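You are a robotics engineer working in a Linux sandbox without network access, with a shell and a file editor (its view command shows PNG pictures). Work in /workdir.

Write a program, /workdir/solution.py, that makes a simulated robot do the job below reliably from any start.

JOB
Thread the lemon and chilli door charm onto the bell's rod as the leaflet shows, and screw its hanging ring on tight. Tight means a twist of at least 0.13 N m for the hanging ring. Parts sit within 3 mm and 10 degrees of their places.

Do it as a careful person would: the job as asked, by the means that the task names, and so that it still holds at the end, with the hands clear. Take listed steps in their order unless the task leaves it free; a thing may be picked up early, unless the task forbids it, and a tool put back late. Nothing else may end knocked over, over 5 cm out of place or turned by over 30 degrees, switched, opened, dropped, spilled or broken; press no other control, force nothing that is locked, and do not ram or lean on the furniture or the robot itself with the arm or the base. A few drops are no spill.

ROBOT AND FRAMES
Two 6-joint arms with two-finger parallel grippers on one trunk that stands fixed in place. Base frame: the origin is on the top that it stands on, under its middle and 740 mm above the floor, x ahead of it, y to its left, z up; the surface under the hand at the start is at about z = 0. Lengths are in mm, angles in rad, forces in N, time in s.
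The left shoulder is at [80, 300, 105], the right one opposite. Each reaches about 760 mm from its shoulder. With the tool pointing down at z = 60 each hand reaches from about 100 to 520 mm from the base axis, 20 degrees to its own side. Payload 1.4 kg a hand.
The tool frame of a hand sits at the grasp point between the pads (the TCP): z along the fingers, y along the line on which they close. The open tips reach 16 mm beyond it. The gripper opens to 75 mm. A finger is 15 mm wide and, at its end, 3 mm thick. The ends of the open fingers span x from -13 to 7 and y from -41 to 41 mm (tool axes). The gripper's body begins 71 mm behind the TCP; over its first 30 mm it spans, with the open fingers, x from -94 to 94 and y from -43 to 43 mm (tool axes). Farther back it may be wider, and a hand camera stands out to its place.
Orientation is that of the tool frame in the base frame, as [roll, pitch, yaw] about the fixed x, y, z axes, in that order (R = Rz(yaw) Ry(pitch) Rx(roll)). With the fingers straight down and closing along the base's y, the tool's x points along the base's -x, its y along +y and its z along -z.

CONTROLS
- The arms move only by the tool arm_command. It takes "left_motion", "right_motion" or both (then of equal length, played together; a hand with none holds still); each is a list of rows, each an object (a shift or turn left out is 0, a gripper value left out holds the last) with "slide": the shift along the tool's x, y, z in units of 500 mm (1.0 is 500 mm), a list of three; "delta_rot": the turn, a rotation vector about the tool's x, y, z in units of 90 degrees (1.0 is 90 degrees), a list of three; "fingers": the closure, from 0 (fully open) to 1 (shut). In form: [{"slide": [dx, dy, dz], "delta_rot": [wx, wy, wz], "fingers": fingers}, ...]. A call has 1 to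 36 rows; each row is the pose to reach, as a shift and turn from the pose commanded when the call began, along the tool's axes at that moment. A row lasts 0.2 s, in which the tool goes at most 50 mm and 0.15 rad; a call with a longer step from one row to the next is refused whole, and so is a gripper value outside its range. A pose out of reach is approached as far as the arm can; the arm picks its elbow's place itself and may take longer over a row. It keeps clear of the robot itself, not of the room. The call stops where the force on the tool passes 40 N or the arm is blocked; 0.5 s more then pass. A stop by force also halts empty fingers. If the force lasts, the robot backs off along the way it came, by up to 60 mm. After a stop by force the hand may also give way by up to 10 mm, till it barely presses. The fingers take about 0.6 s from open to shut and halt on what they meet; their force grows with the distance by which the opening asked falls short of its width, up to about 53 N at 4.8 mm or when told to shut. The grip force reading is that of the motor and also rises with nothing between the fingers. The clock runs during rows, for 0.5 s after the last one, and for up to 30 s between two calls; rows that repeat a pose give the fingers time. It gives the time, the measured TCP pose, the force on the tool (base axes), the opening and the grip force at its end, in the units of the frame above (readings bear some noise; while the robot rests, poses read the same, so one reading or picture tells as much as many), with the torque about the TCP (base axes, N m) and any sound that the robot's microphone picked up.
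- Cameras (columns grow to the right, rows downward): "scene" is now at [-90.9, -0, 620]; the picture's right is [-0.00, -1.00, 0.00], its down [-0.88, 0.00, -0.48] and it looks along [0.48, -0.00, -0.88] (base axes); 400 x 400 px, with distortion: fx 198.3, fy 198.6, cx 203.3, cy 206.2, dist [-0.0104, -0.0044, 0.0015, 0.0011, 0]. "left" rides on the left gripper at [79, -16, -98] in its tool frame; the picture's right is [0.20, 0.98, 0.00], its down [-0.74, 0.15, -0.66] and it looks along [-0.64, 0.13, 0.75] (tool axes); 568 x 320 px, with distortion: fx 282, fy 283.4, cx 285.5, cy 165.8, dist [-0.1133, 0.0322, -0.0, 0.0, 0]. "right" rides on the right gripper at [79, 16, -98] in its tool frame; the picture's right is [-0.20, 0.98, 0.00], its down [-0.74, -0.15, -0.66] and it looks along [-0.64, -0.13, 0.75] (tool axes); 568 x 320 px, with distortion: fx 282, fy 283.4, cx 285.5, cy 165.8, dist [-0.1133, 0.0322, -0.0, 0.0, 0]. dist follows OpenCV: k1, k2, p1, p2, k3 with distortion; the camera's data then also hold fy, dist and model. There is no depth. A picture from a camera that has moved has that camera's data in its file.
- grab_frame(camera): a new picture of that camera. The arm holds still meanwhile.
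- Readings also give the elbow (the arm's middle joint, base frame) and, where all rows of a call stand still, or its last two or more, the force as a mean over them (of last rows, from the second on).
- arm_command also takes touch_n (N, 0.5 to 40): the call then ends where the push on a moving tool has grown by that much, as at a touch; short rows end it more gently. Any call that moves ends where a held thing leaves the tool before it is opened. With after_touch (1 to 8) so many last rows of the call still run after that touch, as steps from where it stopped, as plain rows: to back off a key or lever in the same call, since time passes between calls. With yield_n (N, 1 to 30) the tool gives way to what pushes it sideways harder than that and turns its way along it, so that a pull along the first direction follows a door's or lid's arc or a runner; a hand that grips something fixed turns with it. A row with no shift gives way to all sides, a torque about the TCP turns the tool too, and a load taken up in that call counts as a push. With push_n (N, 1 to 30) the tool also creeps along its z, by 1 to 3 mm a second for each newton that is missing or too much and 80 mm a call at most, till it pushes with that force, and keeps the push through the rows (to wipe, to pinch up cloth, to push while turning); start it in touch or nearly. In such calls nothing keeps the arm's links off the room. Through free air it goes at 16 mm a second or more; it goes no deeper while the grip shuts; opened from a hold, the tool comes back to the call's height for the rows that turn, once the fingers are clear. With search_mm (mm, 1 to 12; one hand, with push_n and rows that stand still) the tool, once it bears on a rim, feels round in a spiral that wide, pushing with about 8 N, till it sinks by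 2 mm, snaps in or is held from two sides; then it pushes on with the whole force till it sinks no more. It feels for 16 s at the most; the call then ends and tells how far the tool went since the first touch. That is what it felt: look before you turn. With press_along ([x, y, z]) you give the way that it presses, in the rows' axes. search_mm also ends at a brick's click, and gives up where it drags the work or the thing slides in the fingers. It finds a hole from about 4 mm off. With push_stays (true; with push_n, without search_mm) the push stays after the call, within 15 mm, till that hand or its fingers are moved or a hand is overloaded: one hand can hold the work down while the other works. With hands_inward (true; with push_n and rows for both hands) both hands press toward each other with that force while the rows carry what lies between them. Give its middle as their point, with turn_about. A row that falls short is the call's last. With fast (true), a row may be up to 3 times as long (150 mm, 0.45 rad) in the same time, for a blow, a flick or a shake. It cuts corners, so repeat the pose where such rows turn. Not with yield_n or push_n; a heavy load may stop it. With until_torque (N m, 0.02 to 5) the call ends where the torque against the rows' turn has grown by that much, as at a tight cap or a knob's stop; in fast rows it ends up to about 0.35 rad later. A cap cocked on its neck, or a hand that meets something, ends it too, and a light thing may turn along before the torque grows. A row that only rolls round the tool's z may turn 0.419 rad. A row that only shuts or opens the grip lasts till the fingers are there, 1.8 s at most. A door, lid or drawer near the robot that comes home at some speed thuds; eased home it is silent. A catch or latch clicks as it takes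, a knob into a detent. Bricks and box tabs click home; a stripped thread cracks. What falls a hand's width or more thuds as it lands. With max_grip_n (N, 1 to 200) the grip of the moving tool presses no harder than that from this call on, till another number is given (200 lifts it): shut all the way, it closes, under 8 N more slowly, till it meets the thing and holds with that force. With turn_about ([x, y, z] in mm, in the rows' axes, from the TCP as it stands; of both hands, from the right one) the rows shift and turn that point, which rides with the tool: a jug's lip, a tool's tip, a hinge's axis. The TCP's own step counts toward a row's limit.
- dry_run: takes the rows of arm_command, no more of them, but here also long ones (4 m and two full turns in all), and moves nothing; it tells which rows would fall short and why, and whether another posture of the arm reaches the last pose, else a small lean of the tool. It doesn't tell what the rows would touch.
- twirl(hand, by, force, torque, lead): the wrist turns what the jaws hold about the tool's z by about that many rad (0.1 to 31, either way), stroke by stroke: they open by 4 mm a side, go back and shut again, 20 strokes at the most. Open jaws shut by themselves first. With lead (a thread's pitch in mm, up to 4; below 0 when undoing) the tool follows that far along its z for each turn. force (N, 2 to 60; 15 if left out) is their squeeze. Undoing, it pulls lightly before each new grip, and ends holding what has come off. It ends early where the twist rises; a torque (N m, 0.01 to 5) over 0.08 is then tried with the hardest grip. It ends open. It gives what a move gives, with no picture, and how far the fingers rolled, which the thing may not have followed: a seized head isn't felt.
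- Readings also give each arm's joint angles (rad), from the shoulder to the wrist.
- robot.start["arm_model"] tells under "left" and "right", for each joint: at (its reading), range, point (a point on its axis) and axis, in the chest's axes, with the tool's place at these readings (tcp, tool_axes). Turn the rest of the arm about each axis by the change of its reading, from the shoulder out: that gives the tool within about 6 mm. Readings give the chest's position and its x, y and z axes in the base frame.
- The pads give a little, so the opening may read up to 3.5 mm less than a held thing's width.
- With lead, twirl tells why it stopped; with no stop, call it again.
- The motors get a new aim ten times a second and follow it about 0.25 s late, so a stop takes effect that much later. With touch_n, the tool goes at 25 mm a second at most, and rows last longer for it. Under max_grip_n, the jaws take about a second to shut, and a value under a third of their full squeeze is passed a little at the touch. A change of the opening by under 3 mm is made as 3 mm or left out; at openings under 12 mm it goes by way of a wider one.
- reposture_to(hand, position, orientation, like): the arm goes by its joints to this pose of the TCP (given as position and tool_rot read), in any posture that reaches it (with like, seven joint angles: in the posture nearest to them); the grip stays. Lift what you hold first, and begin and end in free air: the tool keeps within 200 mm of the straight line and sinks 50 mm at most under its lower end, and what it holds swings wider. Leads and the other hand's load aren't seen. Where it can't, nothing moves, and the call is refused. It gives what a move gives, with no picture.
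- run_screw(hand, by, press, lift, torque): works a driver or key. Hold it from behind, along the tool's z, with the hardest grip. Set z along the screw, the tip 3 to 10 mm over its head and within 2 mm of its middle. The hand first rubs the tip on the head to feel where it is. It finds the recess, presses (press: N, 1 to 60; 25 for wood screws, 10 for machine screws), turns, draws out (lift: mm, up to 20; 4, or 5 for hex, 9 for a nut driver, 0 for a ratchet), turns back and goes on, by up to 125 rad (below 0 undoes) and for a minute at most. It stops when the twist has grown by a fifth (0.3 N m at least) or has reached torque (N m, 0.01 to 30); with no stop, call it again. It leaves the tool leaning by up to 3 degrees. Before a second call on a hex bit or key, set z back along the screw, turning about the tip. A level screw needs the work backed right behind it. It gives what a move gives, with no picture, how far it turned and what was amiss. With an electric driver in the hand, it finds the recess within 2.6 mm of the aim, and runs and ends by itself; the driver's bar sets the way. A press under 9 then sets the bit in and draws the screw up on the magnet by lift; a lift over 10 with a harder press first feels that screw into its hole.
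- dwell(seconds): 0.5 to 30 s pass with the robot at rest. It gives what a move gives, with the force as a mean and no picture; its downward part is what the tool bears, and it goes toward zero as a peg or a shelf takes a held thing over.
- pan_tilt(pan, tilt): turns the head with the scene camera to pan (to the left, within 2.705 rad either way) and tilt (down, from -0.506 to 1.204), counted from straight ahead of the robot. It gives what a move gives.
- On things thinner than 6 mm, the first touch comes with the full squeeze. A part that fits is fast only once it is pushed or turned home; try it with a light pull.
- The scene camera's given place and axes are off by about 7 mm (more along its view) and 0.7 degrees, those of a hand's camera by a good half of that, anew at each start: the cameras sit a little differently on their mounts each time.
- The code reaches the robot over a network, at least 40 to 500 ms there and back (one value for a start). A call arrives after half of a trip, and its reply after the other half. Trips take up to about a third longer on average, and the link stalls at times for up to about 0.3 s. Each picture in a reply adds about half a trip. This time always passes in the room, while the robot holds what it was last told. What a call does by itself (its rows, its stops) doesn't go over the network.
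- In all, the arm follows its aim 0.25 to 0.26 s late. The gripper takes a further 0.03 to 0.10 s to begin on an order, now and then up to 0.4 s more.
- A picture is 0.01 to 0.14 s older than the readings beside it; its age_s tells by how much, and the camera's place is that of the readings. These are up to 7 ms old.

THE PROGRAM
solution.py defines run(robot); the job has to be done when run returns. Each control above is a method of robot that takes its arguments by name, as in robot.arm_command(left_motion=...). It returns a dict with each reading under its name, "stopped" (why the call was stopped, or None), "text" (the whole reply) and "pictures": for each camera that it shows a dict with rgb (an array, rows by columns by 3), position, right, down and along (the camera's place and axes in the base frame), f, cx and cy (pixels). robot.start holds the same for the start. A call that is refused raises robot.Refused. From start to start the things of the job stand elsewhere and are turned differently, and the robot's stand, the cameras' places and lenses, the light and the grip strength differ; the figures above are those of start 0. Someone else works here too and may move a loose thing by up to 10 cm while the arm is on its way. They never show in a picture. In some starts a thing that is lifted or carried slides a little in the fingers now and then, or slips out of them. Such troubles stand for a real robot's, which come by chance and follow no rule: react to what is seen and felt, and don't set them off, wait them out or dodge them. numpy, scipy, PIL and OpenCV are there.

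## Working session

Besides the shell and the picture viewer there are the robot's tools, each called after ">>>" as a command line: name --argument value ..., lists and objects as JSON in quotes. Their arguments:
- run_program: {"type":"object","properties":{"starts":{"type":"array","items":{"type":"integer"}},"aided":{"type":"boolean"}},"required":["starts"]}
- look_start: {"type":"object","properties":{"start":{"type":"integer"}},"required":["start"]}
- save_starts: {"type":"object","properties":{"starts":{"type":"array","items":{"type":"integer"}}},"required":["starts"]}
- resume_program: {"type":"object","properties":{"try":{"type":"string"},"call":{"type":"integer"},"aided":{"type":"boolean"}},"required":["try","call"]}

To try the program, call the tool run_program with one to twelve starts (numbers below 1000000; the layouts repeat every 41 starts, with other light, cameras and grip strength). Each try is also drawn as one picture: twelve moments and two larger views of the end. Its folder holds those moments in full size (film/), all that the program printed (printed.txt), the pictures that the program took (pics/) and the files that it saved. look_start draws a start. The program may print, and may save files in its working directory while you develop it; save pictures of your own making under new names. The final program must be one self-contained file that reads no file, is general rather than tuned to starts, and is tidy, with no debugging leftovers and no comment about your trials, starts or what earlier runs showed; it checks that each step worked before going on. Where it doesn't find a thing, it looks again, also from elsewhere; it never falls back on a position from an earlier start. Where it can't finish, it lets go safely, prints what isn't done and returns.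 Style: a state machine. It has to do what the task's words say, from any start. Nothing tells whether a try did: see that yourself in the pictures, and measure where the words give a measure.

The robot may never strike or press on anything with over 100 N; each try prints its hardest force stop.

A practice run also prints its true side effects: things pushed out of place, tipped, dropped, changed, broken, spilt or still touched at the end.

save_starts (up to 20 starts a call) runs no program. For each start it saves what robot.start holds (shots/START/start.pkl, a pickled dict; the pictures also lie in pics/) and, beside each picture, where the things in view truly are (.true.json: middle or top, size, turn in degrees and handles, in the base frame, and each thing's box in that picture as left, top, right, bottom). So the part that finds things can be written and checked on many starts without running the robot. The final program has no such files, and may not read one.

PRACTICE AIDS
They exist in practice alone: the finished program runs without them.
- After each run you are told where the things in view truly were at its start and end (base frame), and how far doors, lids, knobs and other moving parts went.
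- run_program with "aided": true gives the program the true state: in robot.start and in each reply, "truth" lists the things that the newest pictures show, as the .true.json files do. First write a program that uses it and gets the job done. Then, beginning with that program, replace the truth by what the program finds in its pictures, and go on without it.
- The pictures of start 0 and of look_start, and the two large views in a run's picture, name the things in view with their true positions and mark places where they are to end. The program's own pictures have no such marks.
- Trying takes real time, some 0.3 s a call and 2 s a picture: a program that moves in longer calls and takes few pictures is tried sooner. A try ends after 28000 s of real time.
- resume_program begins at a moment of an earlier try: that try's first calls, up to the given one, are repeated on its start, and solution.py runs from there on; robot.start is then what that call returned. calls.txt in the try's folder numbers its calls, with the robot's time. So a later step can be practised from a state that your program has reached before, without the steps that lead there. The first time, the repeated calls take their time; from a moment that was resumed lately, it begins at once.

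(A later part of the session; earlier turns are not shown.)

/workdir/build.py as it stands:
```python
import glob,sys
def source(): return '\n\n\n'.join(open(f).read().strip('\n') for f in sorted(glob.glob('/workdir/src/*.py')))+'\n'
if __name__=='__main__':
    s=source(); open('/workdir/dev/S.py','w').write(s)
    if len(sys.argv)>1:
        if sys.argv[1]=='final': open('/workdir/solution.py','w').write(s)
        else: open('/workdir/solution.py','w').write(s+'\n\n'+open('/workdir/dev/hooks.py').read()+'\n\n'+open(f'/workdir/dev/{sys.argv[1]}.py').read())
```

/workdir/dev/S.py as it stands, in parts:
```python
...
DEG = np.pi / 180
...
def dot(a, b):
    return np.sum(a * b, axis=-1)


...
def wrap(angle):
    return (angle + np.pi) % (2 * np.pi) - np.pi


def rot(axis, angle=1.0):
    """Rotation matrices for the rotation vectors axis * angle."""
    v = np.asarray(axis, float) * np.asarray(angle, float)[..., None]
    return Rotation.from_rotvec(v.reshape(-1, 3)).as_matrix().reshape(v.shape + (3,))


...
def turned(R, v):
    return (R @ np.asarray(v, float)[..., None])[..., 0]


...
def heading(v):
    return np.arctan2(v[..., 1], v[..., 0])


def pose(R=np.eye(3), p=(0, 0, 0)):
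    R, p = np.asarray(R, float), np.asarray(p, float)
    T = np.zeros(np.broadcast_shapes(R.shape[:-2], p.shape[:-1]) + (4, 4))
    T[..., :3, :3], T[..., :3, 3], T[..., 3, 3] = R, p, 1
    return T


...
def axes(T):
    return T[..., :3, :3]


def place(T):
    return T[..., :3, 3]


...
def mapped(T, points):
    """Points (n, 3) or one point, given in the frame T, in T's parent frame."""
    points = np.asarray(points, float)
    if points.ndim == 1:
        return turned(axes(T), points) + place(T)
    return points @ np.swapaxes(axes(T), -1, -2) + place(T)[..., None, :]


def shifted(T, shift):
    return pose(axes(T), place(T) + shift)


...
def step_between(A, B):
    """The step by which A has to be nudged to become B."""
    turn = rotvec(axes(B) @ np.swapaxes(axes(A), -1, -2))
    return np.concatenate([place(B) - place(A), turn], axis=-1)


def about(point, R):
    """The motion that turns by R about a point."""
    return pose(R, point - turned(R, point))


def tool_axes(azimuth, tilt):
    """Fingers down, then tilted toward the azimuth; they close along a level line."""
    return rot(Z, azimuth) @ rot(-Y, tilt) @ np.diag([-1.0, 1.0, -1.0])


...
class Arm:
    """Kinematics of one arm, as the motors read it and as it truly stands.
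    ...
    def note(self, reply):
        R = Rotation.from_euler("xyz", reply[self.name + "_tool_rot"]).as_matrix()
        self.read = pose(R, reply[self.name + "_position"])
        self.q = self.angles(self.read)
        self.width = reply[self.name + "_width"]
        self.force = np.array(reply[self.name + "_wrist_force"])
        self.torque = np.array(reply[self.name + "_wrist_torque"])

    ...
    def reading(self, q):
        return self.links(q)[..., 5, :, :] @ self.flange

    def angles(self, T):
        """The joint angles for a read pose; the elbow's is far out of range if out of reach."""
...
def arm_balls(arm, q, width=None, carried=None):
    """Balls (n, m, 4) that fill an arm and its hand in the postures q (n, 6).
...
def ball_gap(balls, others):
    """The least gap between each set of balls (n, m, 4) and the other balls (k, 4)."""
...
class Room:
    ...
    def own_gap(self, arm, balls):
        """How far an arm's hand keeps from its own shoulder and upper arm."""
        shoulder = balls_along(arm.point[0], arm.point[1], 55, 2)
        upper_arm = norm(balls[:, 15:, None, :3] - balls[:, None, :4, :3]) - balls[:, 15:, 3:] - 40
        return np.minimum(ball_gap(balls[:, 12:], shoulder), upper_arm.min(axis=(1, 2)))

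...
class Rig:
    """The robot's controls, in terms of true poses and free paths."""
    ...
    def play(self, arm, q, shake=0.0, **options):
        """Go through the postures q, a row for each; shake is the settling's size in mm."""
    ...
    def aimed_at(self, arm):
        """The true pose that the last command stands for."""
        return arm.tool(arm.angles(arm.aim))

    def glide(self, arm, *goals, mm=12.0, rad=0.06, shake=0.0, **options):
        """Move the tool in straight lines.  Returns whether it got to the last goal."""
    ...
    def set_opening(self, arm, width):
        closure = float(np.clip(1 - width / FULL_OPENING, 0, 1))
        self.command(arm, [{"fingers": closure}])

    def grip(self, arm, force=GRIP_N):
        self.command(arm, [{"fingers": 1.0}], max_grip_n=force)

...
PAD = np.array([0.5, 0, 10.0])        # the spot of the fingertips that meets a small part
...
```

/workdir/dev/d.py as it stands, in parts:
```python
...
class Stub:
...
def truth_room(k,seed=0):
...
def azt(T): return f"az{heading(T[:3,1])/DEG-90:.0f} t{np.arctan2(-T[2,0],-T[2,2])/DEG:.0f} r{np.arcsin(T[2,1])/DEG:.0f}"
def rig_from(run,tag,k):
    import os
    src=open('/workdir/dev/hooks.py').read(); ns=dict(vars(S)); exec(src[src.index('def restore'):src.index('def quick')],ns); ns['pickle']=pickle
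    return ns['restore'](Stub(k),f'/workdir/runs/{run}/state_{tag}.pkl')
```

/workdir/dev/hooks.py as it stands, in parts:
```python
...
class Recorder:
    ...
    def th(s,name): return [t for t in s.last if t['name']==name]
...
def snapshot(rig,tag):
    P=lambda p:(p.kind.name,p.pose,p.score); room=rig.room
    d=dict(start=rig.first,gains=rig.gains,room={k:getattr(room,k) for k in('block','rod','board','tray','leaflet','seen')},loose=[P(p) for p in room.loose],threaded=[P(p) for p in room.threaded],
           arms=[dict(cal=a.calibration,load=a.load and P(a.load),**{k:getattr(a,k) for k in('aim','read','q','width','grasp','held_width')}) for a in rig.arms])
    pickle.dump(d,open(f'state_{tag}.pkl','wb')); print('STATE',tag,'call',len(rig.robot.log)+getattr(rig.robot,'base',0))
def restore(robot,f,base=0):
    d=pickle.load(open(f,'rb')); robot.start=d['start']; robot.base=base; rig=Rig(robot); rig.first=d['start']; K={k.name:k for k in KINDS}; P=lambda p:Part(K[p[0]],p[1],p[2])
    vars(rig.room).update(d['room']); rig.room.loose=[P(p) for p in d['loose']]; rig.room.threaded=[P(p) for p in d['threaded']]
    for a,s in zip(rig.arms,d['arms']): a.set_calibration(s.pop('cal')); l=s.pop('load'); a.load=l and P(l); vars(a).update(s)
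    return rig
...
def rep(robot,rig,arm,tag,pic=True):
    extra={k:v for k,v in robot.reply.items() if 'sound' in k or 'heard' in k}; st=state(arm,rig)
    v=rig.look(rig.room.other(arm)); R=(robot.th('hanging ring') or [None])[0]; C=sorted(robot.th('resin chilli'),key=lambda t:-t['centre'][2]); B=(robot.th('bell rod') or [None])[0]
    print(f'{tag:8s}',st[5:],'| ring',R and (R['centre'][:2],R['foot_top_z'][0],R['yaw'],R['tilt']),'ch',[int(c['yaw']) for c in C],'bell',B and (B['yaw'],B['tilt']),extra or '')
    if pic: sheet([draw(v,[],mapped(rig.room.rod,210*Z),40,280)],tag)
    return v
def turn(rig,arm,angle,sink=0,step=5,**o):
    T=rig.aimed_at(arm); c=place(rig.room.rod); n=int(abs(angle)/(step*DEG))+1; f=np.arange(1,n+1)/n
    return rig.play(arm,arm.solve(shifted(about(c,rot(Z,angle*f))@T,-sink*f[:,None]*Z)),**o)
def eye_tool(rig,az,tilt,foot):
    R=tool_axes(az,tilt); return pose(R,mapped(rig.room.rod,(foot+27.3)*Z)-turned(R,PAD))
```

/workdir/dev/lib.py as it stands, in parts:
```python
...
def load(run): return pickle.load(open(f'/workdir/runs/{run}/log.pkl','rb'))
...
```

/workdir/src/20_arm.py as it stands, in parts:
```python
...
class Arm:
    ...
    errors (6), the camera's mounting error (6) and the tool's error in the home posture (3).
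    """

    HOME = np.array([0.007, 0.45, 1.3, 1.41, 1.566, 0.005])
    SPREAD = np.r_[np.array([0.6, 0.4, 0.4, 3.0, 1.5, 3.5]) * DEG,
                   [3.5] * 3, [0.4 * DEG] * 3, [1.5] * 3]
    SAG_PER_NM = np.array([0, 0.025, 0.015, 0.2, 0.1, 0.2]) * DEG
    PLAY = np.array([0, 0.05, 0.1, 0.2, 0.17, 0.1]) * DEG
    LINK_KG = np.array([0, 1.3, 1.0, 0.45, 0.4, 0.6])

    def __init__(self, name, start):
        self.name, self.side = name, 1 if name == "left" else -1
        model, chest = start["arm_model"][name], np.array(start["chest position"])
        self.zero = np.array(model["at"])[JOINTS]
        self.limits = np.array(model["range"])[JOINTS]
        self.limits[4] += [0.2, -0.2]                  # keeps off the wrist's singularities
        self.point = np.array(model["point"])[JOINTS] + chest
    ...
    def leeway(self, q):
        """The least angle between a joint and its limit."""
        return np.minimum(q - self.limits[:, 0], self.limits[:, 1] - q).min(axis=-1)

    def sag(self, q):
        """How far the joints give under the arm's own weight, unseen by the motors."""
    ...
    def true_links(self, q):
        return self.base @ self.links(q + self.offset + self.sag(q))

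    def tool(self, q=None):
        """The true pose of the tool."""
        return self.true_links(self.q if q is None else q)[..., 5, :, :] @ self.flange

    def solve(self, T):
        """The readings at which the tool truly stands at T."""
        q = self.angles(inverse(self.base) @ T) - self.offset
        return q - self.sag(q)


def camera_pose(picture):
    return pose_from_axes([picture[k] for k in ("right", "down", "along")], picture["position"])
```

>>> resume_program --try "018_start10" --call 314 --aided true

```text
start 10: the program ran to its end; ended at 898 s after 99 calls; force stops 0; side effects: none; picture: runs/019_start10/film.png
truly, at the start (base frame, mm): coal bead middle [229.0, 249.0, 18.0], turned 174.0 degrees; resin lemon middle [228.0, 185.0, 35.0], turned -57.0 degrees; resin chilli middle [192.0, -208.0, 11.0], turned -84.0 degrees; resin chilli middle [321.0, -209.0, 11.0], turned -95.0 degrees; resin chilli middle [231.0, -211.0, 11.0], turned 86.0 degrees; resin chilli middle [278.0, -209.0, 11.0], turned -86.0 degrees; resin chilli middle [360.0, -211.0, 11.0], turned 94.0 degrees; hanging ring middle [190.0, 96.0, 11.0], turned 129.0 degrees; chilli tray middle [276.0, -210.0, 6.0], turned -90.0 degrees; lemon board middle [246.0, 190.0, 12.0], turned -90.0 degrees; charm leaflet middle [547.0, 90.0, 133.0], turned -93.0 degrees; bell rod middle [236.0, -10.0, 114.0], turned -90.0 degrees; threading block middle [236.0, -10.0, 14.0], turned -90.0 degrees
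truly, at the end (base frame, mm): resin lemon middle [237.0, -10.0, 101.0], turned -165.0 degrees; resin chilli middle [238.0, -15.0, 133.0], turned -100.0 degrees; resin chilli middle [236.0, -6.0, 147.0], turned 70.0 degrees; resin chilli middle [237.0, -15.0, 189.0], turned -111.0 degrees; resin chilli middle [235.0, -6.0, 175.0], turned 86.0 degrees; resin chilli middle [239.0, -14.0, 161.0], turned -87.0 degrees; hanging ring middle [236.0, -11.0, 218.0], turned 176.0 degrees; bell rod middle [236.0, -11.0, 114.0], turned -99.0 degrees; threading block middle [236.0, -10.0, 14.0], turned -90.0 degrees; chilli tray middle [276.0, -210.0, 6.0], turned -90.0 degrees; lemon board middle [246.0, 190.0, 12.0], turned -90.0 degrees; charm leaflet middle [547.0, 90.0, 133.0], turned -93.0 degrees
ell (-95.0, 1) 
grip7    lag [-0.6 -1.   0.8] z 232.8 F [ 2.2  5.  -0.6] T [ 0.01  0.03 -0.11] w 28.3  | ring ([236.0, -10.0], 197.0, 86.0, 0) ch [-108, 90, -83, 74] bell (-95.0, 0) 
STATE g7 call 368
turn7    lag [-0.5  0.5  0.7] z 232.5 F [-4.5  0.7  0.3] T [-0.04 -0.05  0.15] w 28.3  | ring ([234.0, -10.0], 197.0, -4.0, 1) ch [-108, 90, -83, 74] bell (-96.0, 1) 
grip8    lag [-0.2 -1.   1.1] z 232.9 F [ 1.7 -3.1  1.8] T [ 0.05 -0.06 -0.01] w 4.8  | ring ([236.0, -10.0], 197.0, -4.0, 0) ch [-108, 90, -83, 74] bell (-96.0, 0) 
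STATE g8 call 375
turn8    lag [-0.8 -1.7  0.9] z 232.3 F [-2.2  0.8 -0.2] T [-0.11  0.    0.12] w 4.9  | ring ([234.0, -12.0], 197.0, -94.0, 1) ch [-108, 89, -84, 73] bell (-96.0, 1) 
grip9    lag [-0.1 -0.2  1.2] z 232.8 F [-0.1  1.1  0.2] T [-0.01 -0.05  0.02] w 28.3  | ring ([237.0, -10.0], 197.0, -94.0, 0) ch [-108, 89, -84, 73] bell (-96.0, 0) 
STATE g9 call 382
turn9    lag [0.5 0.2 0.7] z 232.0 F [-4.   2.3  0.3] T [-0.04 -0.04  0.12] w 28.3  | ring ([236.0, -11.0], 197.0, 177.0, 0) ch [-109, 89, -85, 72] bell (-97.0, 0) 
grip10   lag [ 0.  -0.1  1. ] z 232.3 F [ 0.8 -0.4 -0.4] T [ 0.04 -0.1   0.06] w 4.8  | ring ([236.0, -10.0], 197.0, 176.0, 0) ch [-109, 89, -85, 72] bell (-97.0, 0) 
STATE g10 call 389
turn10   lag [-0.5 -1.4  1. ] z 232.0 F [-1.7 -2.9  0.2] T [-0.19 -0.05  0.16] w 4.9  | ring ([234.0, -12.0], 197.0, 86.0, 1) ch [-109, 88, -85] bell (-97.0, 1) 
grip11   lag [-1.  -1.   1.5] z 232.5 F [ 2.6 -2.4  0.9] T [-0.02  0.04 -0.08] w 28.3  | ring ([236.0, -10.0], 197.0, 86.0, 0) ch [-109, 88, -85, 72] bell (-97.0, 0) 
STATE g11 call 396
turn11   lag [-1.1  0.2  1. ] z 231.8 F [-1.6  1.5 -2.1] T [0.06 0.04 0.06] w 28.3  | ring ([235.0, -10.0], 196.0, -4.0, 1) ch [-110, 88, -86, 71] bell (-98.0, 1) 
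grip12   lag [-1.  -0.7  1. ] z 231.8 F [-0.3  0.   0.7] T [ 0.08 -0.04  0.02] w 4.8  | ring ([236.0, -10.0], 196.0, -4.0, 0) ch [-110, 88, -86, 71] bell (-98.0, 0) 
STATE g12 call 403
turn12   lag [-0.9 -1.5  1. ] z 231.4 F [-3.1  1.6 -0.5] T [-0.14  0.    0.08] w 4.9  | ring ([234.0, -13.0], 196.0, -94.0, 1) ch [-110, 87, -86] bell (-98.0, 1) 
grip13   lag [-0.3  0.   1.1] z 231.6 F [-1.  -1.9  0.6] T [ 0.04 -0.03  0.03] w 28.3  | ring ([236.0, -10.0], 196.0, -94.0, 0) ch [-110, 87, -86, 71] bell (-98.0, 0) 
STATE g13 call 410
turn13   lag [0.4 0.1 0.7] z 231.0 F [-3.4  2.8 -0.3] T [-0.01 -0.06  0.1 ] w 28.3  | ring ([235.0, -11.0], 196.0, 176.0, 0) ch [-111, 86, -87, 70] bell (-99.0, 0) 
calls 99 t 897.9 real 429 cpu 2
```

```bash
cd /workdir && grep -v STATE runs/019_start10/printed.txt | cut -c1-200 | head -18
```

```text
199.10667127070462 175.5309162216195
grip0    lag [-0.8 -0.   0.2] z 234.0 F [1.  1.6 0.9] T [-0.02 -0.08  0.  ] w 5.1  | ring ([237.0, -10.0], 199.0, -4.0, 0) ch [-104, 93, -80, 77] bell (-92.0, 0) 
turn0    lag [ 0.2 -1.6 -0. ] z 233.5 F [-3.8  1.8 -0.2] T [-0.16 -0.04  0.11] w 5.1  | ring ([235.0, -13.0], 199.0, -94.0, 1) ch [-105, 93, -80, 76] bell (-93.0, 1) 
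grip1    lag [ 0.  -0.6  1.1] z 234.6 F [-0.2  1.4  0.2] T [-0.03 -0.04  0.03] w 28.3  | ring ([237.0, -10.0], 199.0, -94.0, 0) ch [-105, 93, -80, 77] bell (-93.0, 0) 
turn1    lag [-0.6 -0.9  0.9] z 234.2 F [-2.5  1.8 -0.8] T [0.   0.02 0.11] w 28.3  | ring ([234.0, -12.0], 198.0, 176.0, 1) ch [-105, 93, -81, 76] bell (-93.0, 1) 
grip2    lag [ 0.  -0.5  1.6] z 234.9 F [ 0.  -0.2  0.6] T [ 0.04 -0.06  0.02] w 4.9  | ring ([237.0, -10.0], 198.0, 176.0, 0) ch [-105, 93, -81, 76] bell (-93.0, 0) 
turn2    lag [ 0.2 -2.   1.5] z 234.5 F [-2.9  0.5  1.2] T [-0.12 -0.03  0.09] w 4.9  | ring ([235.0, -13.0], 198.0, 86.0, 1) ch [-105, 92, -81, 76] bell (-93.0, 1) 
grip3    lag [ 0.  -0.6  1.5] z 234.5 F [-0.9  0.3 -0.6] T [-0.01 -0.02  0.03] w 28.3  | ring ([237.0, -11.0], 198.0, 86.0, 0) ch [-105, 92, -81, 76] bell (-93.0, 0) 
turn3    lag [-1.4 -1.1  1.2] z 234.0 F [-1.  -0.4  0.3] T [0.01 0.07 0.05] w 28.3  | ring ([234.0, -12.0], 198.0, -4.0, 1) ch [-105, 92, -82, 75] bell (-94.0, 1) 
grip4    lag [-0.1 -0.1  1.6] z 234.4 F [-0.5  0.1  0.2] T [ 0.03 -0.09  0.03] w 4.8  | ring ([237.0, -10.0], 198.0, -4.0, 0) ch [-106, 92, -82, 75] bell (-94.0, 0) 
turn4    lag [-0.1 -2.1  1.4] z 233.8 F [-1.7 -0.2  0.8] T [-0.06  0.02  0.06] w 4.9  | ring ([235.0, -13.0], 198.0, -94.0, 1) ch [-107, 91, -82, 75] bell (-94.0, 1) 
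grip5    lag [-0.9 -1.   1.2] z 233.7 F [ 2.  -2.3  1.9] T [-0.01  0.07 -0.08] w 28.3  | ring ([237.0, -10.0], 198.0, -94.0, 0) ch [-108, 91, -82, 75] bell (-94.0, 0) 
turn5    lag [-1.6 -0.4  0.6] z 232.9 F [-3.5  2.7  0. ] T [0.02 0.01 0.12] w 28.3  | ring ([234.0, -11.0], 198.0, 176.0, 1) ch [-108, 91, -83, 74] bell (-95.0, 1) 
grip6    lag [-0.5 -1.   1.5] z 233.8 F [-0.4 -0.6  0.8] T [ 0.06  0.04 -0.04] w 4.9  | ring ([236.0, -11.0], 198.0, 176.0, 0) ch [-108, 91, -83, 74] bell (-95.0, 0) 
turn6    lag [-0.2 -1.4  1.3] z 233.3 F [-3.1  1.7  0.3] T [-0.11 -0.04  0.12] w 4.9  | ring ([234.0, -12.0], 197.0, 86.0, 1) ch [-108, 90, -83, 74] bell (-95.0, 1) 
grip7    lag [-0.6 -1.   0.8] z 232.8 F [ 2.2  5.  -0.6] T [ 0.01  0.03 -0.11] w 28.3  | ring ([236.0, -10.0], 197.0, 86.0, 0) ch [-108, 90, -83, 74] bell (-95.0, 0) 
turn7    lag [-0.5  0.5  0.7] z 232.5 F [-4.5  0.7  0.3] T [-0.04 -0.05  0.15] w 28.3  | ring ([234.0, -10.0], 197.0, -4.0, 1) ch [-108, 90, -83, 74] bell (-96.0, 1) 
grip8    lag [-0.2 -1.   1.1] z 232.9 F [ 1.7 -3.1  1.8] T [ 0.05 -0.06 -0.01] w 4.8  | ring ([236.0, -10.0], 197.0, -4.0, 0) ch [-108, 90, -83, 74] bell (-96.0, 0) 
```

View /workdir/runs/019_start10/sheet0.png

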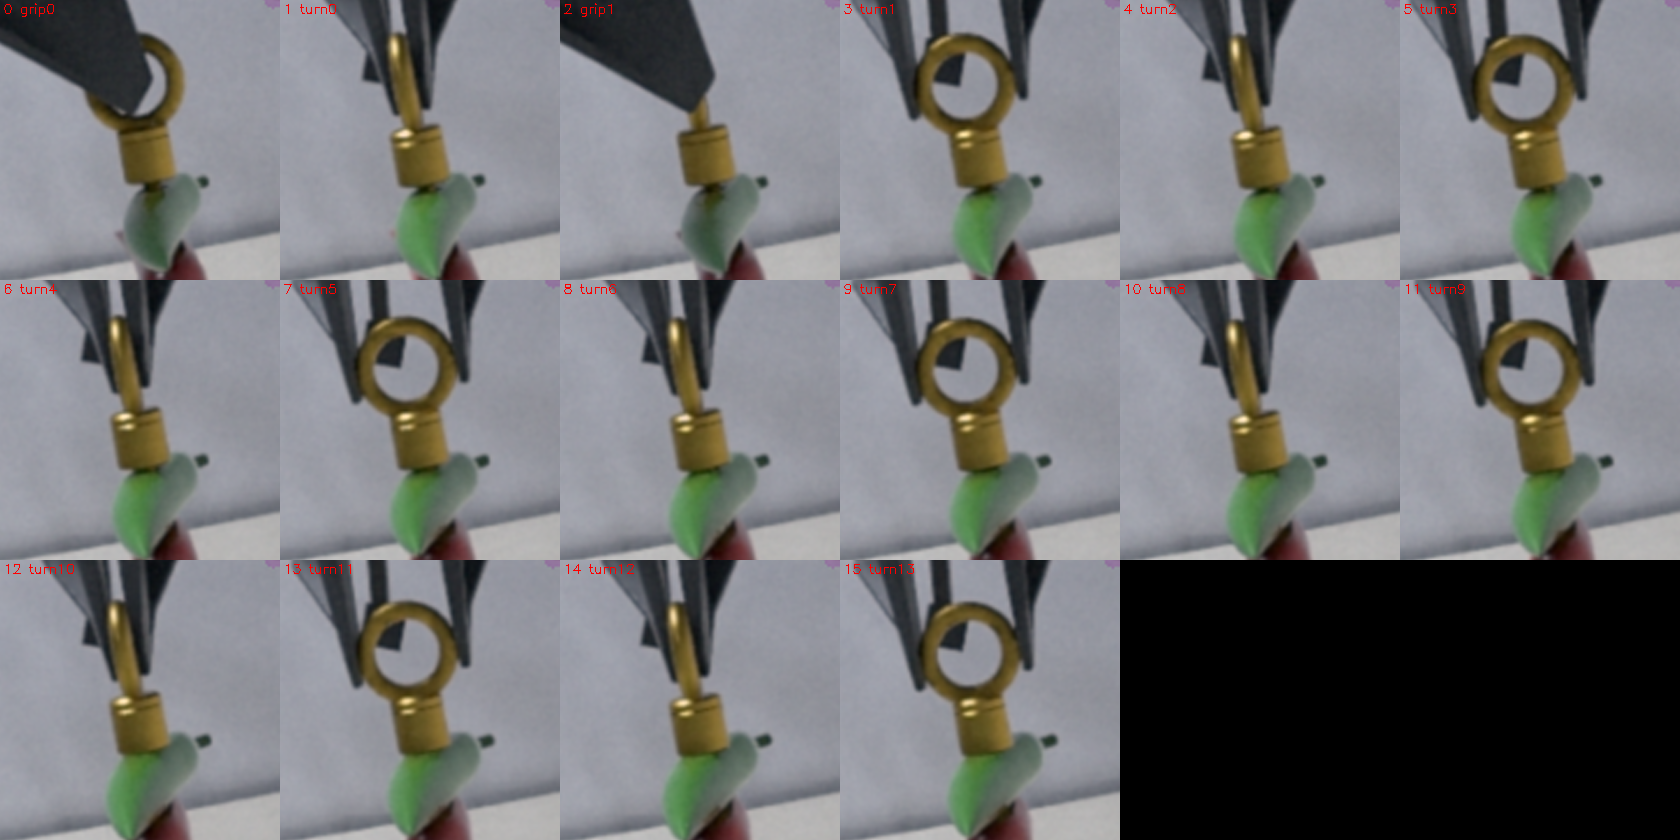

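```bash
cd /workdir
cat > dev/e4.py <<'E'
@recorded
def run(robot):
    rig=restore(robot,'/workdir/runs/019_start10/state_g13.pkl',410); room=rig.room; arm=rig.arms[0]
    foot=199.1-13*.25; yaw=(175.5-13*90)*DEG
    radial=heading(place(room.rod)-arm.point[0]); tilt=50*DEG
    for k in range(13,20):
        if k>13:
            az=radial+45*DEG+wrap(4*(yaw-radial-45*DEG))/4; now=heading(rig.aimed_at(arm)[:3,1])-np.pi/2
            turn(rig,arm,az-now,step=7); rig.glide(arm,eye_tool(rig,az,tilt,foot),shake=.9)
            rig.grip(arm); rep(robot,rig,arm,f'grip{k}',False); snapshot(rig,f'g{k}')
        for j in range(3):
            turn(rig,arm,-30*DEG,.07); rep(robot,rig,arm,f'turn{k}',False)
        yaw-=90*DEG; foot-=.2
        B=robot.th('bell rod')
        rig.set_opening(arm,45)
        if B and abs(B[0]['yaw']+99)>15: break
E
python build.py e4
```

```text
(no output)
```

>>> resume_program --try "019_start10" --call 410 --aided true

```text
start 10: the program ran to its end; ended at 933 s after 29 calls; force stops 0; side effects: none; picture: runs/020_start10/film.png
truly, at the start (base frame, mm): coal bead middle [229.0, 249.0, 18.0], turned 174.0 degrees; resin lemon middle [228.0, 185.0, 35.0], turned -57.0 degrees; resin chilli middle [192.0, -208.0, 11.0], turned -84.0 degrees; resin chilli middle [321.0, -209.0, 11.0], turned -95.0 degrees; resin chilli middle [231.0, -211.0, 11.0], turned 86.0 degrees; resin chilli middle [278.0, -209.0, 11.0], turned -86.0 degrees; resin chilli middle [360.0, -211.0, 11.0], turned 94.0 degrees; hanging ring middle [190.0, 96.0, 11.0], turned 129.0 degrees; chilli tray middle [276.0, -210.0, 6.0], turned -90.0 degrees; lemon board middle [246.0, 190.0, 12.0], turned -90.0 degrees; charm leaflet middle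 [547.0, 90.0, 133.0], turned -93.0 degrees; bell rod middle [236.0, -10.0, 114.0], turned -90.0 degrees; threading block middle [236.0, -10.0, 14.0], turned -90.0 degrees
truly, at the end (base frame, mm): resin lemon middle [237.0, -11.0, 101.0], turned 149.0 degrees; resin chilli middle [234.0, -15.0, 133.0], turned -146.0 degrees; resin chilli middle [239.0, -8.0, 147.0], turned 24.0 degrees; resin chilli middle [234.0, -14.0, 189.0], turned -158.0 degrees; resin chilli middle [238.0, -7.0, 175.0], turned 39.0 degrees; resin chilli middle [235.0, -15.0, 161.0], turned -134.0 degrees; hanging ring middle [236.0, -11.0, 217.0], turned -2.0 degrees; bell rod middle [236.0, -11.0, 114.0], turned -144.0 degrees; threading block middle [236.0, -10.0, 14.0], turned -90.0 degrees; chilli tray middle [276.0, -210.0, 6.0], turned -90.0 degrees; lemon board middle [246.0, 190.0, 12.0], turned -90.0 degrees; charm leaflet middle [547.0, 90.0, 133.0], turned -93.0 degrees
turn13   lag [0.2 0.1 0.7] z 231.2 F [-2.   1.6 -2.8] T [-0.03 -0.02  0.11] w 28.3  | ring ([236.0, -11.0], 196.0, -124.0, 0) ch [-110, 87, -87, 70, -99] bell (-99.0, 0) 
turn13   lag [0.1 0.1 0.7] z 231.1 F [-3.6  2.3 -4.2] T [-0.13 -0.04  0.15] w 28.3  | ring ([236.0, -11.0], 196.0, -153.0, 0) ch [-110, 87, -87, 70, -99] bell (-99.0, 0) 
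turn13   lag [ 0.1 -0.1  0.5] z 230.7 F [-1.1  0.6  0.5] T [ 0.01 -0.02  0.08] w 28.3  | ring ([235.0, -11.0], 196.0, 177.0, 0) ch [-111, 87, -87, 70, -99] bell (-99.0, 0) 
grip14   lag [-0.6 -0.3  1.5] z 231.8 F [-1.4 -2.4  1.6] T [ 0.08 -0.01  0.04] w 4.9  | ring ([236.0, -10.0], 196.0, 176.0, 0) ch [-111, 86, -87, 70, -100] bell (-99.0, 0) 
STATE g14 call 421
turn14   lag [ 0.  -0.5  1. ] z 231.3 F [-1.1 -3.3  3.7] T [0.   0.02 0.1 ] w 4.9  | ring ([236.0, -11.0], 196.0, 146.0, 0) ch [-111, 86, -87, 70, -100] bell (-99.0, 0) 
turn14   lag [ 0.  -0.1  1.1] z 231.3 F [-0.5 -1.   0.2] T [-0.15 -0.02  0.08] w 4.9  | ring ([236.0, -11.0], 196.0, 116.0, 0) ch [-112, 85, -88, 69, -101] bell (-100.0, 0) 
turn14   lag [ 0.2 -0.1  1.1] z 231.2 F [-1.8  0.3 -3. ] T [-0.14 -0.06  0.08] w 4.9  | ring ([235.0, -11.0], 196.0, 86.0, 1) ch [-114, 84, -90, 68, -102] bell (-101.0, 1) 
grip15   lag [-1.  -0.3  1.6] z 231.7 F [-0.1  0.8 -0.1] T [ 0.05  0.05 -0.01] w 28.3  | ring ([237.0, -10.0], 196.0, 86.0, 0) ch [-114, 84, -90, 67, -102] bell (-101.0, 0) 
STATE g15 call 432
turn15   lag [-0.8 -0.4  1.9] z 232.0 F [-0.3 -1.5 -0.2] T [-0.03  0.07  0.1 ] w 28.3  | ring ([236.0, -11.0], 196.0, 57.0, 0) ch [-123, 74, -99, 58, -111] bell (-110.0, 0) 
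turn15   lag [0.3 0.2 1.7] z 231.7 F [-0.4  0.4 -0.1] T [-0.16  0.02  0.14] w 28.3  | ring ([236.0, -11.0], 196.0, 28.0, 0) ch [-131, 66, -107, 51, -119] bell (-117.0, 0) 
turn15   lag [0.3 0.8 1.5] z 231.4 F [-2.3  0.8 -0.1] T [-0.03  0.04  0.13] w 28.3  | ring ([235.0, -11.0], 196.0, -2.0, 0) ch [-158, 39, -134, 24, -146] bell (-144.0, 0) 
calls 29 t 932.8 real 112 cpu 1
```

```bash
cd /workdir
cd dev && cat > t14.py <<'E'
from d import *
L=load('015_start10'); rig=Rig(Stub(10)); rows=[]
def jac(arm,q):
    return np.array([step_between(arm.reading(q),arm.reading(q+1e-5*e))/1e-5 for e in np.eye(6)]).T*np.array([1e-3]*3+[1]*3)[:,None]
for n,k,x in L['log']:
    if n!='arm_command': continue
    for arm in rig.arms:
        arm.note(x); m=k.get(arm.name+'_motion')
        if m:
            r=m[-1]; arm.aim=arm.aim@pose(rot(np.array(r.get('delta_rot',[0,0,0.]))*np.pi/2),np.array(r.get('slide',[0,0,0.]))*500)
            rows.append((arm.angles(arm.aim)-arm.q,jac(arm,arm.q).T@np.r_[arm.force,arm.torque]))
D=np.array([r[0] for r in rows]); T=np.array([r[1] for r in rows])
for j in range(6):
    A=np.c_[D[:,j],np.ones(len(D))]; c=np.linalg.lstsq(A,T[:,j],rcond=None)[0]; print(j,c,'sd dq deg',D[:,j].std()/DEG,'sd tau',T[:,j].std(),'res',(T[:,j]-A@c).std(),np.corrcoef(D[:,j],T[:,j])[0,1])
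E
python t14.py
```

```text
0 [-1.07 -0.02] sd dq deg 0.19298810354871002 sd tau 0.24292326882027881 res 0.24289674618341114 -0.014776682254424812
1 [17.04  0.02] sd dq deg 0.23208909965720698 sd tau 0.426890351286696 res 0.4212703830438791 0.16172965992128574
2 [-72.25  -0.07] sd dq deg 0.26224758813638266 sd tau 1.0056776274295014 res 0.9497571762205657 -0.32881242116521087
3 [17.96 -0.06] sd dq deg 0.25440555055102054 sd tau 0.6627493519352432 res 0.6579352212026305 0.12031206490577494
4 [ 5.28 -0.  ] sd dq deg 0.22633865282067628 sd tau 0.152381463994083 res 0.1509446130098118 0.1370025331804379
5 [ 0.08 -0.  ] sd dq deg 0.21653922364825917 sd tau 0.07605068956488685 res 0.07605011490934648 0.0038874641624102955
```

```bash
cd /workdir && cat >> dev/hooks.py <<'E'
def jac(arm,q): return np.array([step_between(arm.reading(q),arm.reading(q+1e-5*e))/1e-5 for e in np.eye(6)]).T*np.array([1e-3]*3+[1]*3)[:,None]
def joints(arm): return f'      dq {((arm.angles(arm.aim)-arm.q)/DEG).round(2)} tau {(jac(arm,arm.q).T@np.r_[arm.force,arm.torque]).round(2)} rot {(step_between(arm.aim,arm.read)[3:]/DEG).round(1)}'
E
cat > dev/e4.py <<'E'
@recorded
def run(robot):
    rig=restore(robot,'/workdir/runs/020_start10/state_g15.pkl',432); room=rig.room; arm=rig.arms[0]
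    rig.grip(arm,200); top=rig.aimed_at(arm); rep(robot,rig,arm,'hard',False); print(joints(arm))
    for z in (3,6,9,12,15,18):
        rig.glide(arm,shifted(top,-z*Z),mm=2); rep(robot,rig,arm,f'dn{z}',False); print(joints(arm))
        if arm.force[2]>25: break
    for j in range(6):
        turn(rig,arm,-15*DEG,step=3); rep(robot,rig,arm,f'turn{j}',False); print(joints(arm))
E
python build.py e4
```

```text
(no output)
```

>>> resume_program --try "020_start10" --call 432 --aided true

```text
start 10: the program ran to its end; ended at 944 s after 26 calls; force stops 0; side effects: charm ring is still touched; picture: runs/021_start10/film.png
truly, at the start (base frame, mm): coal bead middle [229.0, 249.0, 18.0], turned 174.0 degrees; resin lemon middle [228.0, 185.0, 35.0], turned -57.0 degrees; resin chilli middle [192.0, -208.0, 11.0], turned -84.0 degrees; resin chilli middle [321.0, -209.0, 11.0], turned -95.0 degrees; resin chilli middle [231.0, -211.0, 11.0], turned 86.0 degrees; resin chilli middle [278.0, -209.0, 11.0], turned -86.0 degrees; resin chilli middle [360.0, -211.0, 11.0], turned 94.0 degrees; hanging ring middle [190.0, 96.0, 11.0], turned 129.0 degrees; chilli tray middle [276.0, -210.0, 6.0], turned -90.0 degrees; lemon board middle [246.0, 190.0, 12.0], turned -90.0 degrees; charm leaflet middle [547.0, 90.0, 133.0], turned -93.0 degrees; bell rod middle [236.0, -10.0, 114.0], turned -90.0 degrees; threading block middle [236.0, -10.0, 14.0], turned -90.0 degrees
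truly, at the end (base frame, mm): resin lemon middle [236.0, -13.0, 102.0], turned 172.0 degrees; resin chilli middle [234.0, -18.0, 134.0], turned -122.0 degrees; resin chilli middle [236.0, -11.0, 148.0], turned 47.0 degrees; resin chilli middle [232.0, -20.0, 190.0], turned -135.0 degrees; resin chilli middle [234.0, -11.0, 176.0], turned 63.0 degrees; resin chilli middle [235.0, -19.0, 162.0], turned -110.0 degrees; hanging ring middle [233.0, -17.0, 218.0], turned -3.0 degrees; bell rod middle [235.0, -13.0, 115.0], turned -121.0 degrees; threading block middle [236.0, -10.0, 14.0], turned -90.0 degrees; chilli tray middle [276.0, -210.0, 6.0], turned -90.0 degrees; lemon board middle [246.0, 190.0, 12.0], turned -90.0 degrees; charm leaflet middle [547.0, 90.0, 133.0], turned -93.0 degrees
.1  | ring ([239.0, -9.0], 196.0, 86.0, 1) ch [-114, 84, -90, 68, -102] bell (-101.0, 1) 
      dq [-0.24  0.86  1.25 -0.44 -1.46  0.31] tau [ 0.27 -1.75 -1.81 -0.3   0.45 -0.14] rot [-1.1 -1.7  0.1]
dn15     lag [ 2.9  1.8 16.1] z 231.1 F [-0.4 -0.1  5.8] T [ 0.22  0.02 -0.06] w 28.1  | ring ([240.0, -8.0], 196.0, 86.0, 1) ch [-114, 84, -90, 68, -102] bell (-101.0, 1) 
      dq [-0.3   0.98  1.47 -0.41 -2.    0.47] tau [ 0.2  -1.64 -1.58 -0.17  0.48 -0.18] rot [-1.2 -2.3  0.2]
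dn18     lag [ 3.6  2.7 19.2] z 231.2 F [-1.8  0.9  5.5] T [ 0.32  0.04 -0.08] w 28.1  | ring ([241.0, -8.0], 196.0, 86.0, 2) ch [-114, 84, -90, 68, -102] bell (-101.0, 2) 
      dq [-0.36  1.37  1.48 -0.34 -2.5   0.5 ] tau [ 0.49 -1.6  -1.23  0.19  0.34 -0.31] rot [-1.6 -2.8  0.3]
turn0    lag [ 5.8  0.3 18.9] z 230.8 F [-1.3 -1.3  5. ] T [ 0.22 -0.07  0.12] w 28.1  | ring ([243.0, -10.0], 196.0, 73.0, 2) ch [-116, 82, -91, 66, -103] bell (-102.0, 2) 
      dq [-0.28  1.36  0.84  1.34 -2.85  0.43] tau [ 0.51 -1.3  -1.72 -0.55  0.24 -0.03] rot [-2.6 -3.2  1.2]
turn1    lag [ 5.  -2.7 19. ] z 230.9 F [-1.1 -0.6  5.3] T [ 0.14 -0.06  0.08] w 28.1  | ring ([243.0, -13.0], 196.0, 58.0, 2) ch [-116, 81, -92, 65, -104] bell (-103.0, 2) 
      dq [-0.46  0.9   1.21  1.48 -2.52 -0.23] tau [ 0.37 -1.61 -2.   -0.71  0.16 -0.02] rot [-3.  -2.6  1.5]
turn2    lag [ 4.4 -3.9 19.3] z 231.0 F [-0.8 -1.   4.1] T [0.1  0.01 0.14] w 28.1  | ring ([242.0, -16.0], 196.0, 43.0, 2) ch [-117, 80, -93, 64, -105] bell (-104.0, 2) 
      dq [-0.08  1.28  0.69  2.24 -1.16 -0.63] tau [ 0.28 -1.2  -1.69 -0.71  0.    0.09] rot [-3.9 -2.   1.2]
turn3    lag [ 2.6 -6.5 19.7] z 231.4 F [-1.4 -0.1  2.8] T [-0.1   0.01  0.14] w 28.1  | ring ([239.0, -18.0], 196.0, 27.0, 3) ch [-120, 78, -95, 62, -107] bell (-106.0, 3) 
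      dq [-0.28  1.07  0.87  2.41 -0.61 -1.45] tau [ 0.32 -1.11 -1.19 -0.47 -0.14  0.18] rot [-4.1 -1.4  1.1]
turn4    lag [ 0.2 -6.6 19.2] z 231.0 F [-3.1  1.5  1.4] T [-0.1   0.16  0.2 ] w 28.1  | ring ([236.0, -19.0], 196.0, 12.0, 3) ch [-128, 70, -104, 54, -116] bell (-114.0, 3) 
      dq [-0.02  1.56  0.22  3.02  0.81 -1.98] tau [ 0.51 -0.86 -0.2   0.31 -0.36  0.38] rot [-4.5 -0.9  0.5]
turn5    lag [-2.3 -5.1 18.8] z 230.7 F [-3.3  0.9  3.5] T [-0.04  0.21  0.25] w 28.1  | ring ([233.0, -17.0], 196.0, -3.0, 2) ch [-135, 63, -110, 47, -122] bell (-121.0, 2) 
      dq [ 0.07  1.56  0.58  2.06  1.64 -2.19] tau [ 0.62 -1.41 -0.86  0.16 -0.57  0.46] rot [-3.9 -0.1  0.2]
calls 26 t 944.0 real 67 cpu 1
```

```bash
cd /workdir && python - <<'E'
s=open('src/20_arm.py').read()
s=s.replace("""    LINK_KG =""","""    STIFFNESS = np.array([80.0, 80, 80, 10, 10, 10])             # N m for a rad of lag
    LINK_KG =""")
s=s.replace("""        return q - self.sag(q)
""","""        return q - self.sag(q)

    def pushing(self, q, point, force):
        \"\"\"The command under which the soft arm, held at q, exerts a force at a point.\"\"\"
        links = self.true_links(q)
        lever = point - turned(axes(links), self.point) - place(links)
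        torque = dot(turned(axes(links), self.axis), np.cross(lever, force[..., None, :])) / 1000
        return q + torque / self.STIFFNESS
""")
open('src/20_arm.py','w').write(s)
E
cat >> dev/hooks.py <<'E'
class Presser:
    def __init__(s,rig,arm): s.rig,s.arm=rig,arm; s.T=rig.aimed_at(arm); s.N=0; s.c=mapped(rig.room.rod,223*Z)
    def go(s,angle=0,N=None,step=4,**o):
        N=s.N if N is None else N; n=int(max(abs(angle)/(step*DEG),abs(N-s.N)/2))+1; f=np.arange(1,n+1)/n
        T=about(s.c,rot(Z,angle*f))@s.T; q=s.arm.pushing(s.arm.solve(T),s.c,-(s.N+f*(N-s.N))[:,None]*Z)
        if s.arm.leeway(q).min()<0: print('leeway',s.arm.leeway(q).min())
        ok=s.rig.play(s.arm,q,**o); s.T,s.N=T[-1],N; return ok
    def tz(s):
        a=s.arm; return round(float((a.torque+np.cross(place(a.tool())-s.c,a.force)/1000)[2]),2)
E
cat > dev/e4.py <<'E'
@recorded
def run(robot):
    rig=restore(robot,'/workdir/runs/020_start10/state_g15.pkl',432); room=rig.room; arm=rig.arms[0]
    rig.grip(arm,200); P=Presser(rig,arm)
    def R(tag): rep(robot,rig,arm,tag,False); print('         tz',P.tz(),'off',step_between(P.T,arm.tool())[:3].round(1),(step_between(P.T,arm.tool())[3:]/DEG).round(1))
    for N in (8,16): P.go(0,N); R(f'N{N}')
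    for j in range(9): P.go(-10*DEG); R(f'turn{j}')
    P.go(0,0); R('free'); snapshot(rig,'a')
E
python build.py e4
```

```text
(no output)
```

>>> resume_program --try "020_start10" --call 432 --aided true

```text
start 10: the program ran to its end; ended at 930 s after 6 calls; force stops 0; side effects: charm ring is still touched; picture: runs/022_start10/film.png
truly, at the start (base frame, mm): coal bead middle [229.0, 249.0, 18.0], turned 174.0 degrees; resin lemon middle [228.0, 185.0, 35.0], turned -57.0 degrees; resin chilli middle [192.0, -208.0, 11.0], turned -84.0 degrees; resin chilli middle [321.0, -209.0, 11.0], turned -95.0 degrees; resin chilli middle [231.0, -211.0, 11.0], turned 86.0 degrees; resin chilli middle [278.0, -209.0, 11.0], turned -86.0 degrees; resin chilli middle [360.0, -211.0, 11.0], turned 94.0 degrees; hanging ring middle [190.0, 96.0, 11.0], turned 129.0 degrees; chilli tray middle [276.0, -210.0, 6.0], turned -90.0 degrees; lemon board middle [246.0, 190.0, 12.0], turned -90.0 degrees; charm leaflet middle [547.0, 90.0, 133.0], turned -93.0 degrees; bell rod middle [236.0, -10.0, 114.0], turned -90.0 degrees; threading block middle [236.0, -10.0, 14.0], turned -90.0 degrees
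truly, at the end (base frame, mm): resin lemon middle [237.0, -10.0, 101.0], turned -167.0 degrees; resin chilli middle [238.0, -14.0, 133.0], turned -102.0 degrees; resin chilli middle [237.0, -6.0, 147.0], turned 68.0 degrees; resin chilli middle [237.0, -14.0, 189.0], turned -114.0 degrees; resin chilli middle [235.0, -6.0, 175.0], turned 84.0 degrees; resin chilli middle [239.0, -14.0, 161.0], turned -90.0 degrees; hanging ring middle [236.0, -10.0, 217.0], turned 86.0 degrees; bell rod middle [236.0, -10.0, 114.0], turned -101.0 degrees; threading block middle [236.0, -10.0, 14.0], turned -90.0 degrees; chilli tray middle [276.0, -210.0, 6.0], turned -90.0 degrees; lemon board middle [246.0, 190.0, 12.0], turned -90.0 degrees; charm leaflet middle [547.0, 90.0, 133.0], turned -93.0 degrees
N8       lag [10.  -6.1 27.8] z 230.3 F [0.6 1.7 6.3] T [ 0.14 -0.07 -0.02] w 28.1  | ring ([236.0, -10.0], 196.0, 86.0, 0) ch [-114, 84, -90, 68, -102] bell (-101.0, 0) 
         tz -0.04 off [-2.6 -1.   0.1] [-0.2  0.5 -0.4]
N16      lag [0. 0. 0.] z 228.8 F [ 2.2  2.7 10.8] T [ 0.14 -0.05 -0.08] w 28.1 left hand out of reach, approached as far as the arm can | ring ([236.0, -10.0], 196.0, 86.0, 0) ch [-114, 84, -90, 68, -102] bell (-101.0, 0) 
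         tz -0.11 off [-3.7 -0.7 -1.4] [ 0.2  0.8 -0.6]
Traceback (most recent call last):
  File "solution.py", line 998, in command
    reply = self.robot.arm_command(**{arm.name + "_motion": rows}, **options)
  File "solution.py", line 1880, in g
    r=f(**k); s.log.append((n,k,{a:b for a,b in r.items() if a not in('text',) or n!='arm_command' or r.get('stopped') or 'sound' in b or 'heard' in b})); s.see(r); s.reply=r; return r
Refused: row 1 steps farther than a row can; nothing moved

The above exception was the direct cause of the following exception:

Traceback (most recent call last):
  File "solution.py", line 1888, in run
    try: f(r)
         ~^^^
  File "solution.py", line 1979, in run
    for j in range(9): P.go(-10*DEG); R(f'turn{j}')
                       ~~~~^^^^^^^^^
  File "solution.py", line 1968, in go
    ok=s.rig.play(s.arm,q,**o); s.T,s.N=T[-1],N; return ok
  File "solution.py", line 1018, in play
    if not self.command(arm, rows, **options):
           ~~~~~~~~~~~~^^^^^^^^^^^^^^^^^^^^^^
  File "solution.py", line 1000, in command
    raise Setback(f"a move was refused: {refusal}") from refusal
<run_path>.Setback: a move was refused: row 1 steps farther than a row can; nothing moved

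calls 5 t 929.5 real 15 cpu 1
```

```bash
cd /workdir
python build.py && cd dev && cat > t15.py <<'E'
from d import *
for k in (10,7,18):
    rig=truth_room(k); room=rig.room
    for arm in rig.arms:
        print(k,arm.name,arm.limits.T if k==10 else '')
        for t in (30,40,50,60,70):
            s=f'   t{t}'
            for N in (0,8,14,20):
                az=heading(place(room.block)-arm.point[0])+np.arange(-90,91,5)*DEG; R=tool_axes(az,t*DEG); c=mapped(room.rod,223*Z)
                q0=arm.solve(pose(R,c-turned(R,PAD))); q=arm.pushing(q0,c,-N*Z*np.ones((len(az),1))); ok=(arm.leeway(q)>.02)&(arm.leeway(q0)>.02)
                runs=np.flatnonzero(np.diff(np.r_[0,ok,0])).reshape(-1,2)
                if len(runs): a,b=max(runs,key=lambda r:r[1]-r[0]); s+=f' N{N}:{-90+5*a}..{-95+5*b}'
            print(s)
E
python t15.py
```

```text
10 left [[-2.58 -1.54  0.03 -1.54  0.23 -2.06]
 [ 3.02  2.06  3.05  1.54  2.91  2.06]]
   t30 N0:-55..55 N8:-50..50 N14:-45..45 N20:-45..45
   t40 N0:-60..60 N8:-60..60 N14:-55..55 N20:-55..55
   t50 N0:-65..65 N8:-65..65 N14:-60..60 N20:-60..60
   t60 N0:-65..65 N8:-65..65 N14:-65..65 N20:-65..65
   t70 N0:-65..65 N8:-65..65 N14:-65..65 N20:-65..65
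10 right [[-2.58 -1.54  0.03 -1.54  0.23 -2.06]
 [ 3.02  2.06  3.05  1.54  2.91  2.06]]
   t30 N0:-55..55 N8:-50..50 N14:-50..50 N20:-45..45
   t40 N0:-60..60 N8:-60..60 N14:-60..60 N20:-55..55
   t50 N0:-65..65 N8:-60..60 N14:-60..60 N20:-60..60
   t60 N0:-65..65 N8:-65..65 N14:-65..65 N20:-65..65
   t70 N0:-60..60 N8:-60..60 N14:-60..60 N20:-60..60
7 left 
   t30 N0:-55..55 N8:-50..50 N14:-50..50 N20:-45..45
   t40 N0:-60..60 N8:-55..55 N14:-55..55 N20:-50..50
   t50 N0:-60..60 N8:-60..60 N14:-60..60 N20:-55..55
   t60 N0:-60..60 N8:-60..60 N14:-60..60 N20:-60..60
   t70 N0:-55..55 N8:-55..55 N14:-55..55 N20:-55..55
7 right 
   t30
   t40 N0:-35..35 N8:-35..35 N14:-35..35 N20:-35..35
   t50 N0:-50..50 N8:-50..50 N14:-50..50 N20:-50..50
   t60 N0:-60..60 N8:-60..60 N14:-60..60 N20:-60..60
   t70 N0:-65..65 N8:-65..65 N14:-65..65 N20:-65..65
18 left 
   t30 N0:-40..40 N8:-35..35 N14:-35..35 N20:-30..30
   t40 N0:-55..55 N8:-55..55 N14:-50..50 N20:-50..50
   t50 N0:-60..60 N8:-60..60 N14:-60..60 N20:-60..60
   t60 N0:-65..65 N8:-65..65 N14:-65..65 N20:-65..65
   t70 N0:-65..65 N8:-65..65 N14:-65..65 N20:-65..65
18 right 
   t30 N0:-55..55 N8:-50..50 N14:-50..50 N20:-45..45
   t40 N0:-60..60 N8:-60..60 N14:-60..60 N20:-55..55
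   t50 N0:-65..65 N8:-60..60 N14:-60..60 N20:-60..60
   t60 N0:-65..65 N8:-65..65 N14:-65..65 N20:-60..60
   t70 N0:-60..60 N8:-60..60 N14:-60..60 N20:-60..60
```

```bash
cd /workdir/dev && cat > t15.py <<'E'
from d import *
rig=rig_from('020_start10','g15',10); room=rig.room; arm,oth=rig.arms
T=rig.aimed_at(arm); c=mapped(room.rod,223*Z); print(azt(T),heading(c-arm.point[0])/DEG)
for N in (0,8,12,16):
    q=arm.pushing(arm.solve(T),c,-N*Z); b=arm_balls(arm,q[None]); m=np.hypot(b[0,:,0]+15,b[0,:,1])-50-b[0,:,3]
    print(N,q,'leeway',arm.leeway(q).round(2),'mast',m.min().round(),m.argmin(),'other',ball_gap(b,arm_balls(oth,oth.q[None])[0]).round(),'own',room.own_gap(arm,b).round(),place(arm.reading(q)))
L=load('022_start10')
for n,k,x in L['log']:
    if n=='arm_command': print({a:b for a,b in x.items() if a.startswith('left') or a=='stopped'})
E
python t15.py
```

```text
az-5 t50 r0 -60.24070812217013
0 [1.36 0.07 1.44 1.26 2.41 1.18] leeway 0.27 mast 40.0 131 other [19.] own [197.] [226.41 -14.24 235.57]
8 [1.36 0.11 1.47 1.31 2.33 1.18] leeway 0.23 mast 28.0 131 other [11.] own [192.] [213.82  -9.07 207.79]
12 [1.36 0.12 1.48 1.33 2.29 1.18] leeway 0.21 mast 21.0 131 other [9.] own [188.] [207.09  -5.41 194.79]
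16 [1.36 0.14 1.5  1.35 2.25 1.18] leeway 0.19 mast 16.0 131 other [8.] own [183.] [200.11  -1.11 182.43]
{'stopped': None, 'left_position': [225.8, -14.5, 237.4], 'left_tool_rot': [-3.024, 0.89, -3.1], 'left_wrist_force': [-0.3, -0.7, -0.7], 'left_mean force': [-0.16, -0.13, 0.22], 'left_wrist_torque': [0.04, -0.07, 0.01], 'left_width': 28.1, 'left_gripper_force': 51.9, 'left_joint angles': [1.36, 0.07, 0.0, 1.436, 1.262, 2.407, 1.178], 'left_elbow': [67.8, 262.0, 368.2], "left joints allow a turn about the tool's z of": [3.491, -0.873]}
{'stopped': None, 'left_position': [223.8, -15.2, 235.6], 'left_tool_rot': [-3.028, 0.882, -3.107], 'left_wrist_force': [0.6, 1.7, 6.3], 'left_wrist_torque': [0.14, -0.07, -0.02], 'left_width': 28.1, 'left_gripper_force': 52.0, 'left_joint angles': [1.361, 0.072, 0.0, 1.436, 1.264, 2.396, 1.18], 'left_elbow': [67.8, 262.0, 368.2], "left joints allow a turn about the tool's z of": [3.491, -0.873]}
{'stopped': None, 'left_position': [222.7, -15.0, 234.1], 'left_tool_rot': [-3.04, 0.878, -3.119], 'left_wrist_force': [2.2, 2.7, 10.8], 'left_wrist_torque': [0.14, -0.05, -0.08], 'left_width': 28.1, 'left_gripper_force': 52.3, 'left_joint angles': [1.365, 0.073, 0.0, 1.436, 1.271, 2.395, 1.18], 'left_elbow': [67.9, 261.0, 367.8], 'left hand out of reach, approached as far as the arm can': 'row 5 (row 5: the arm would meet the other arm; short by 4.0 mm and 0.017 rad)', "left joints allow a turn about the tool's z of": [3.491, -0.873]}
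```

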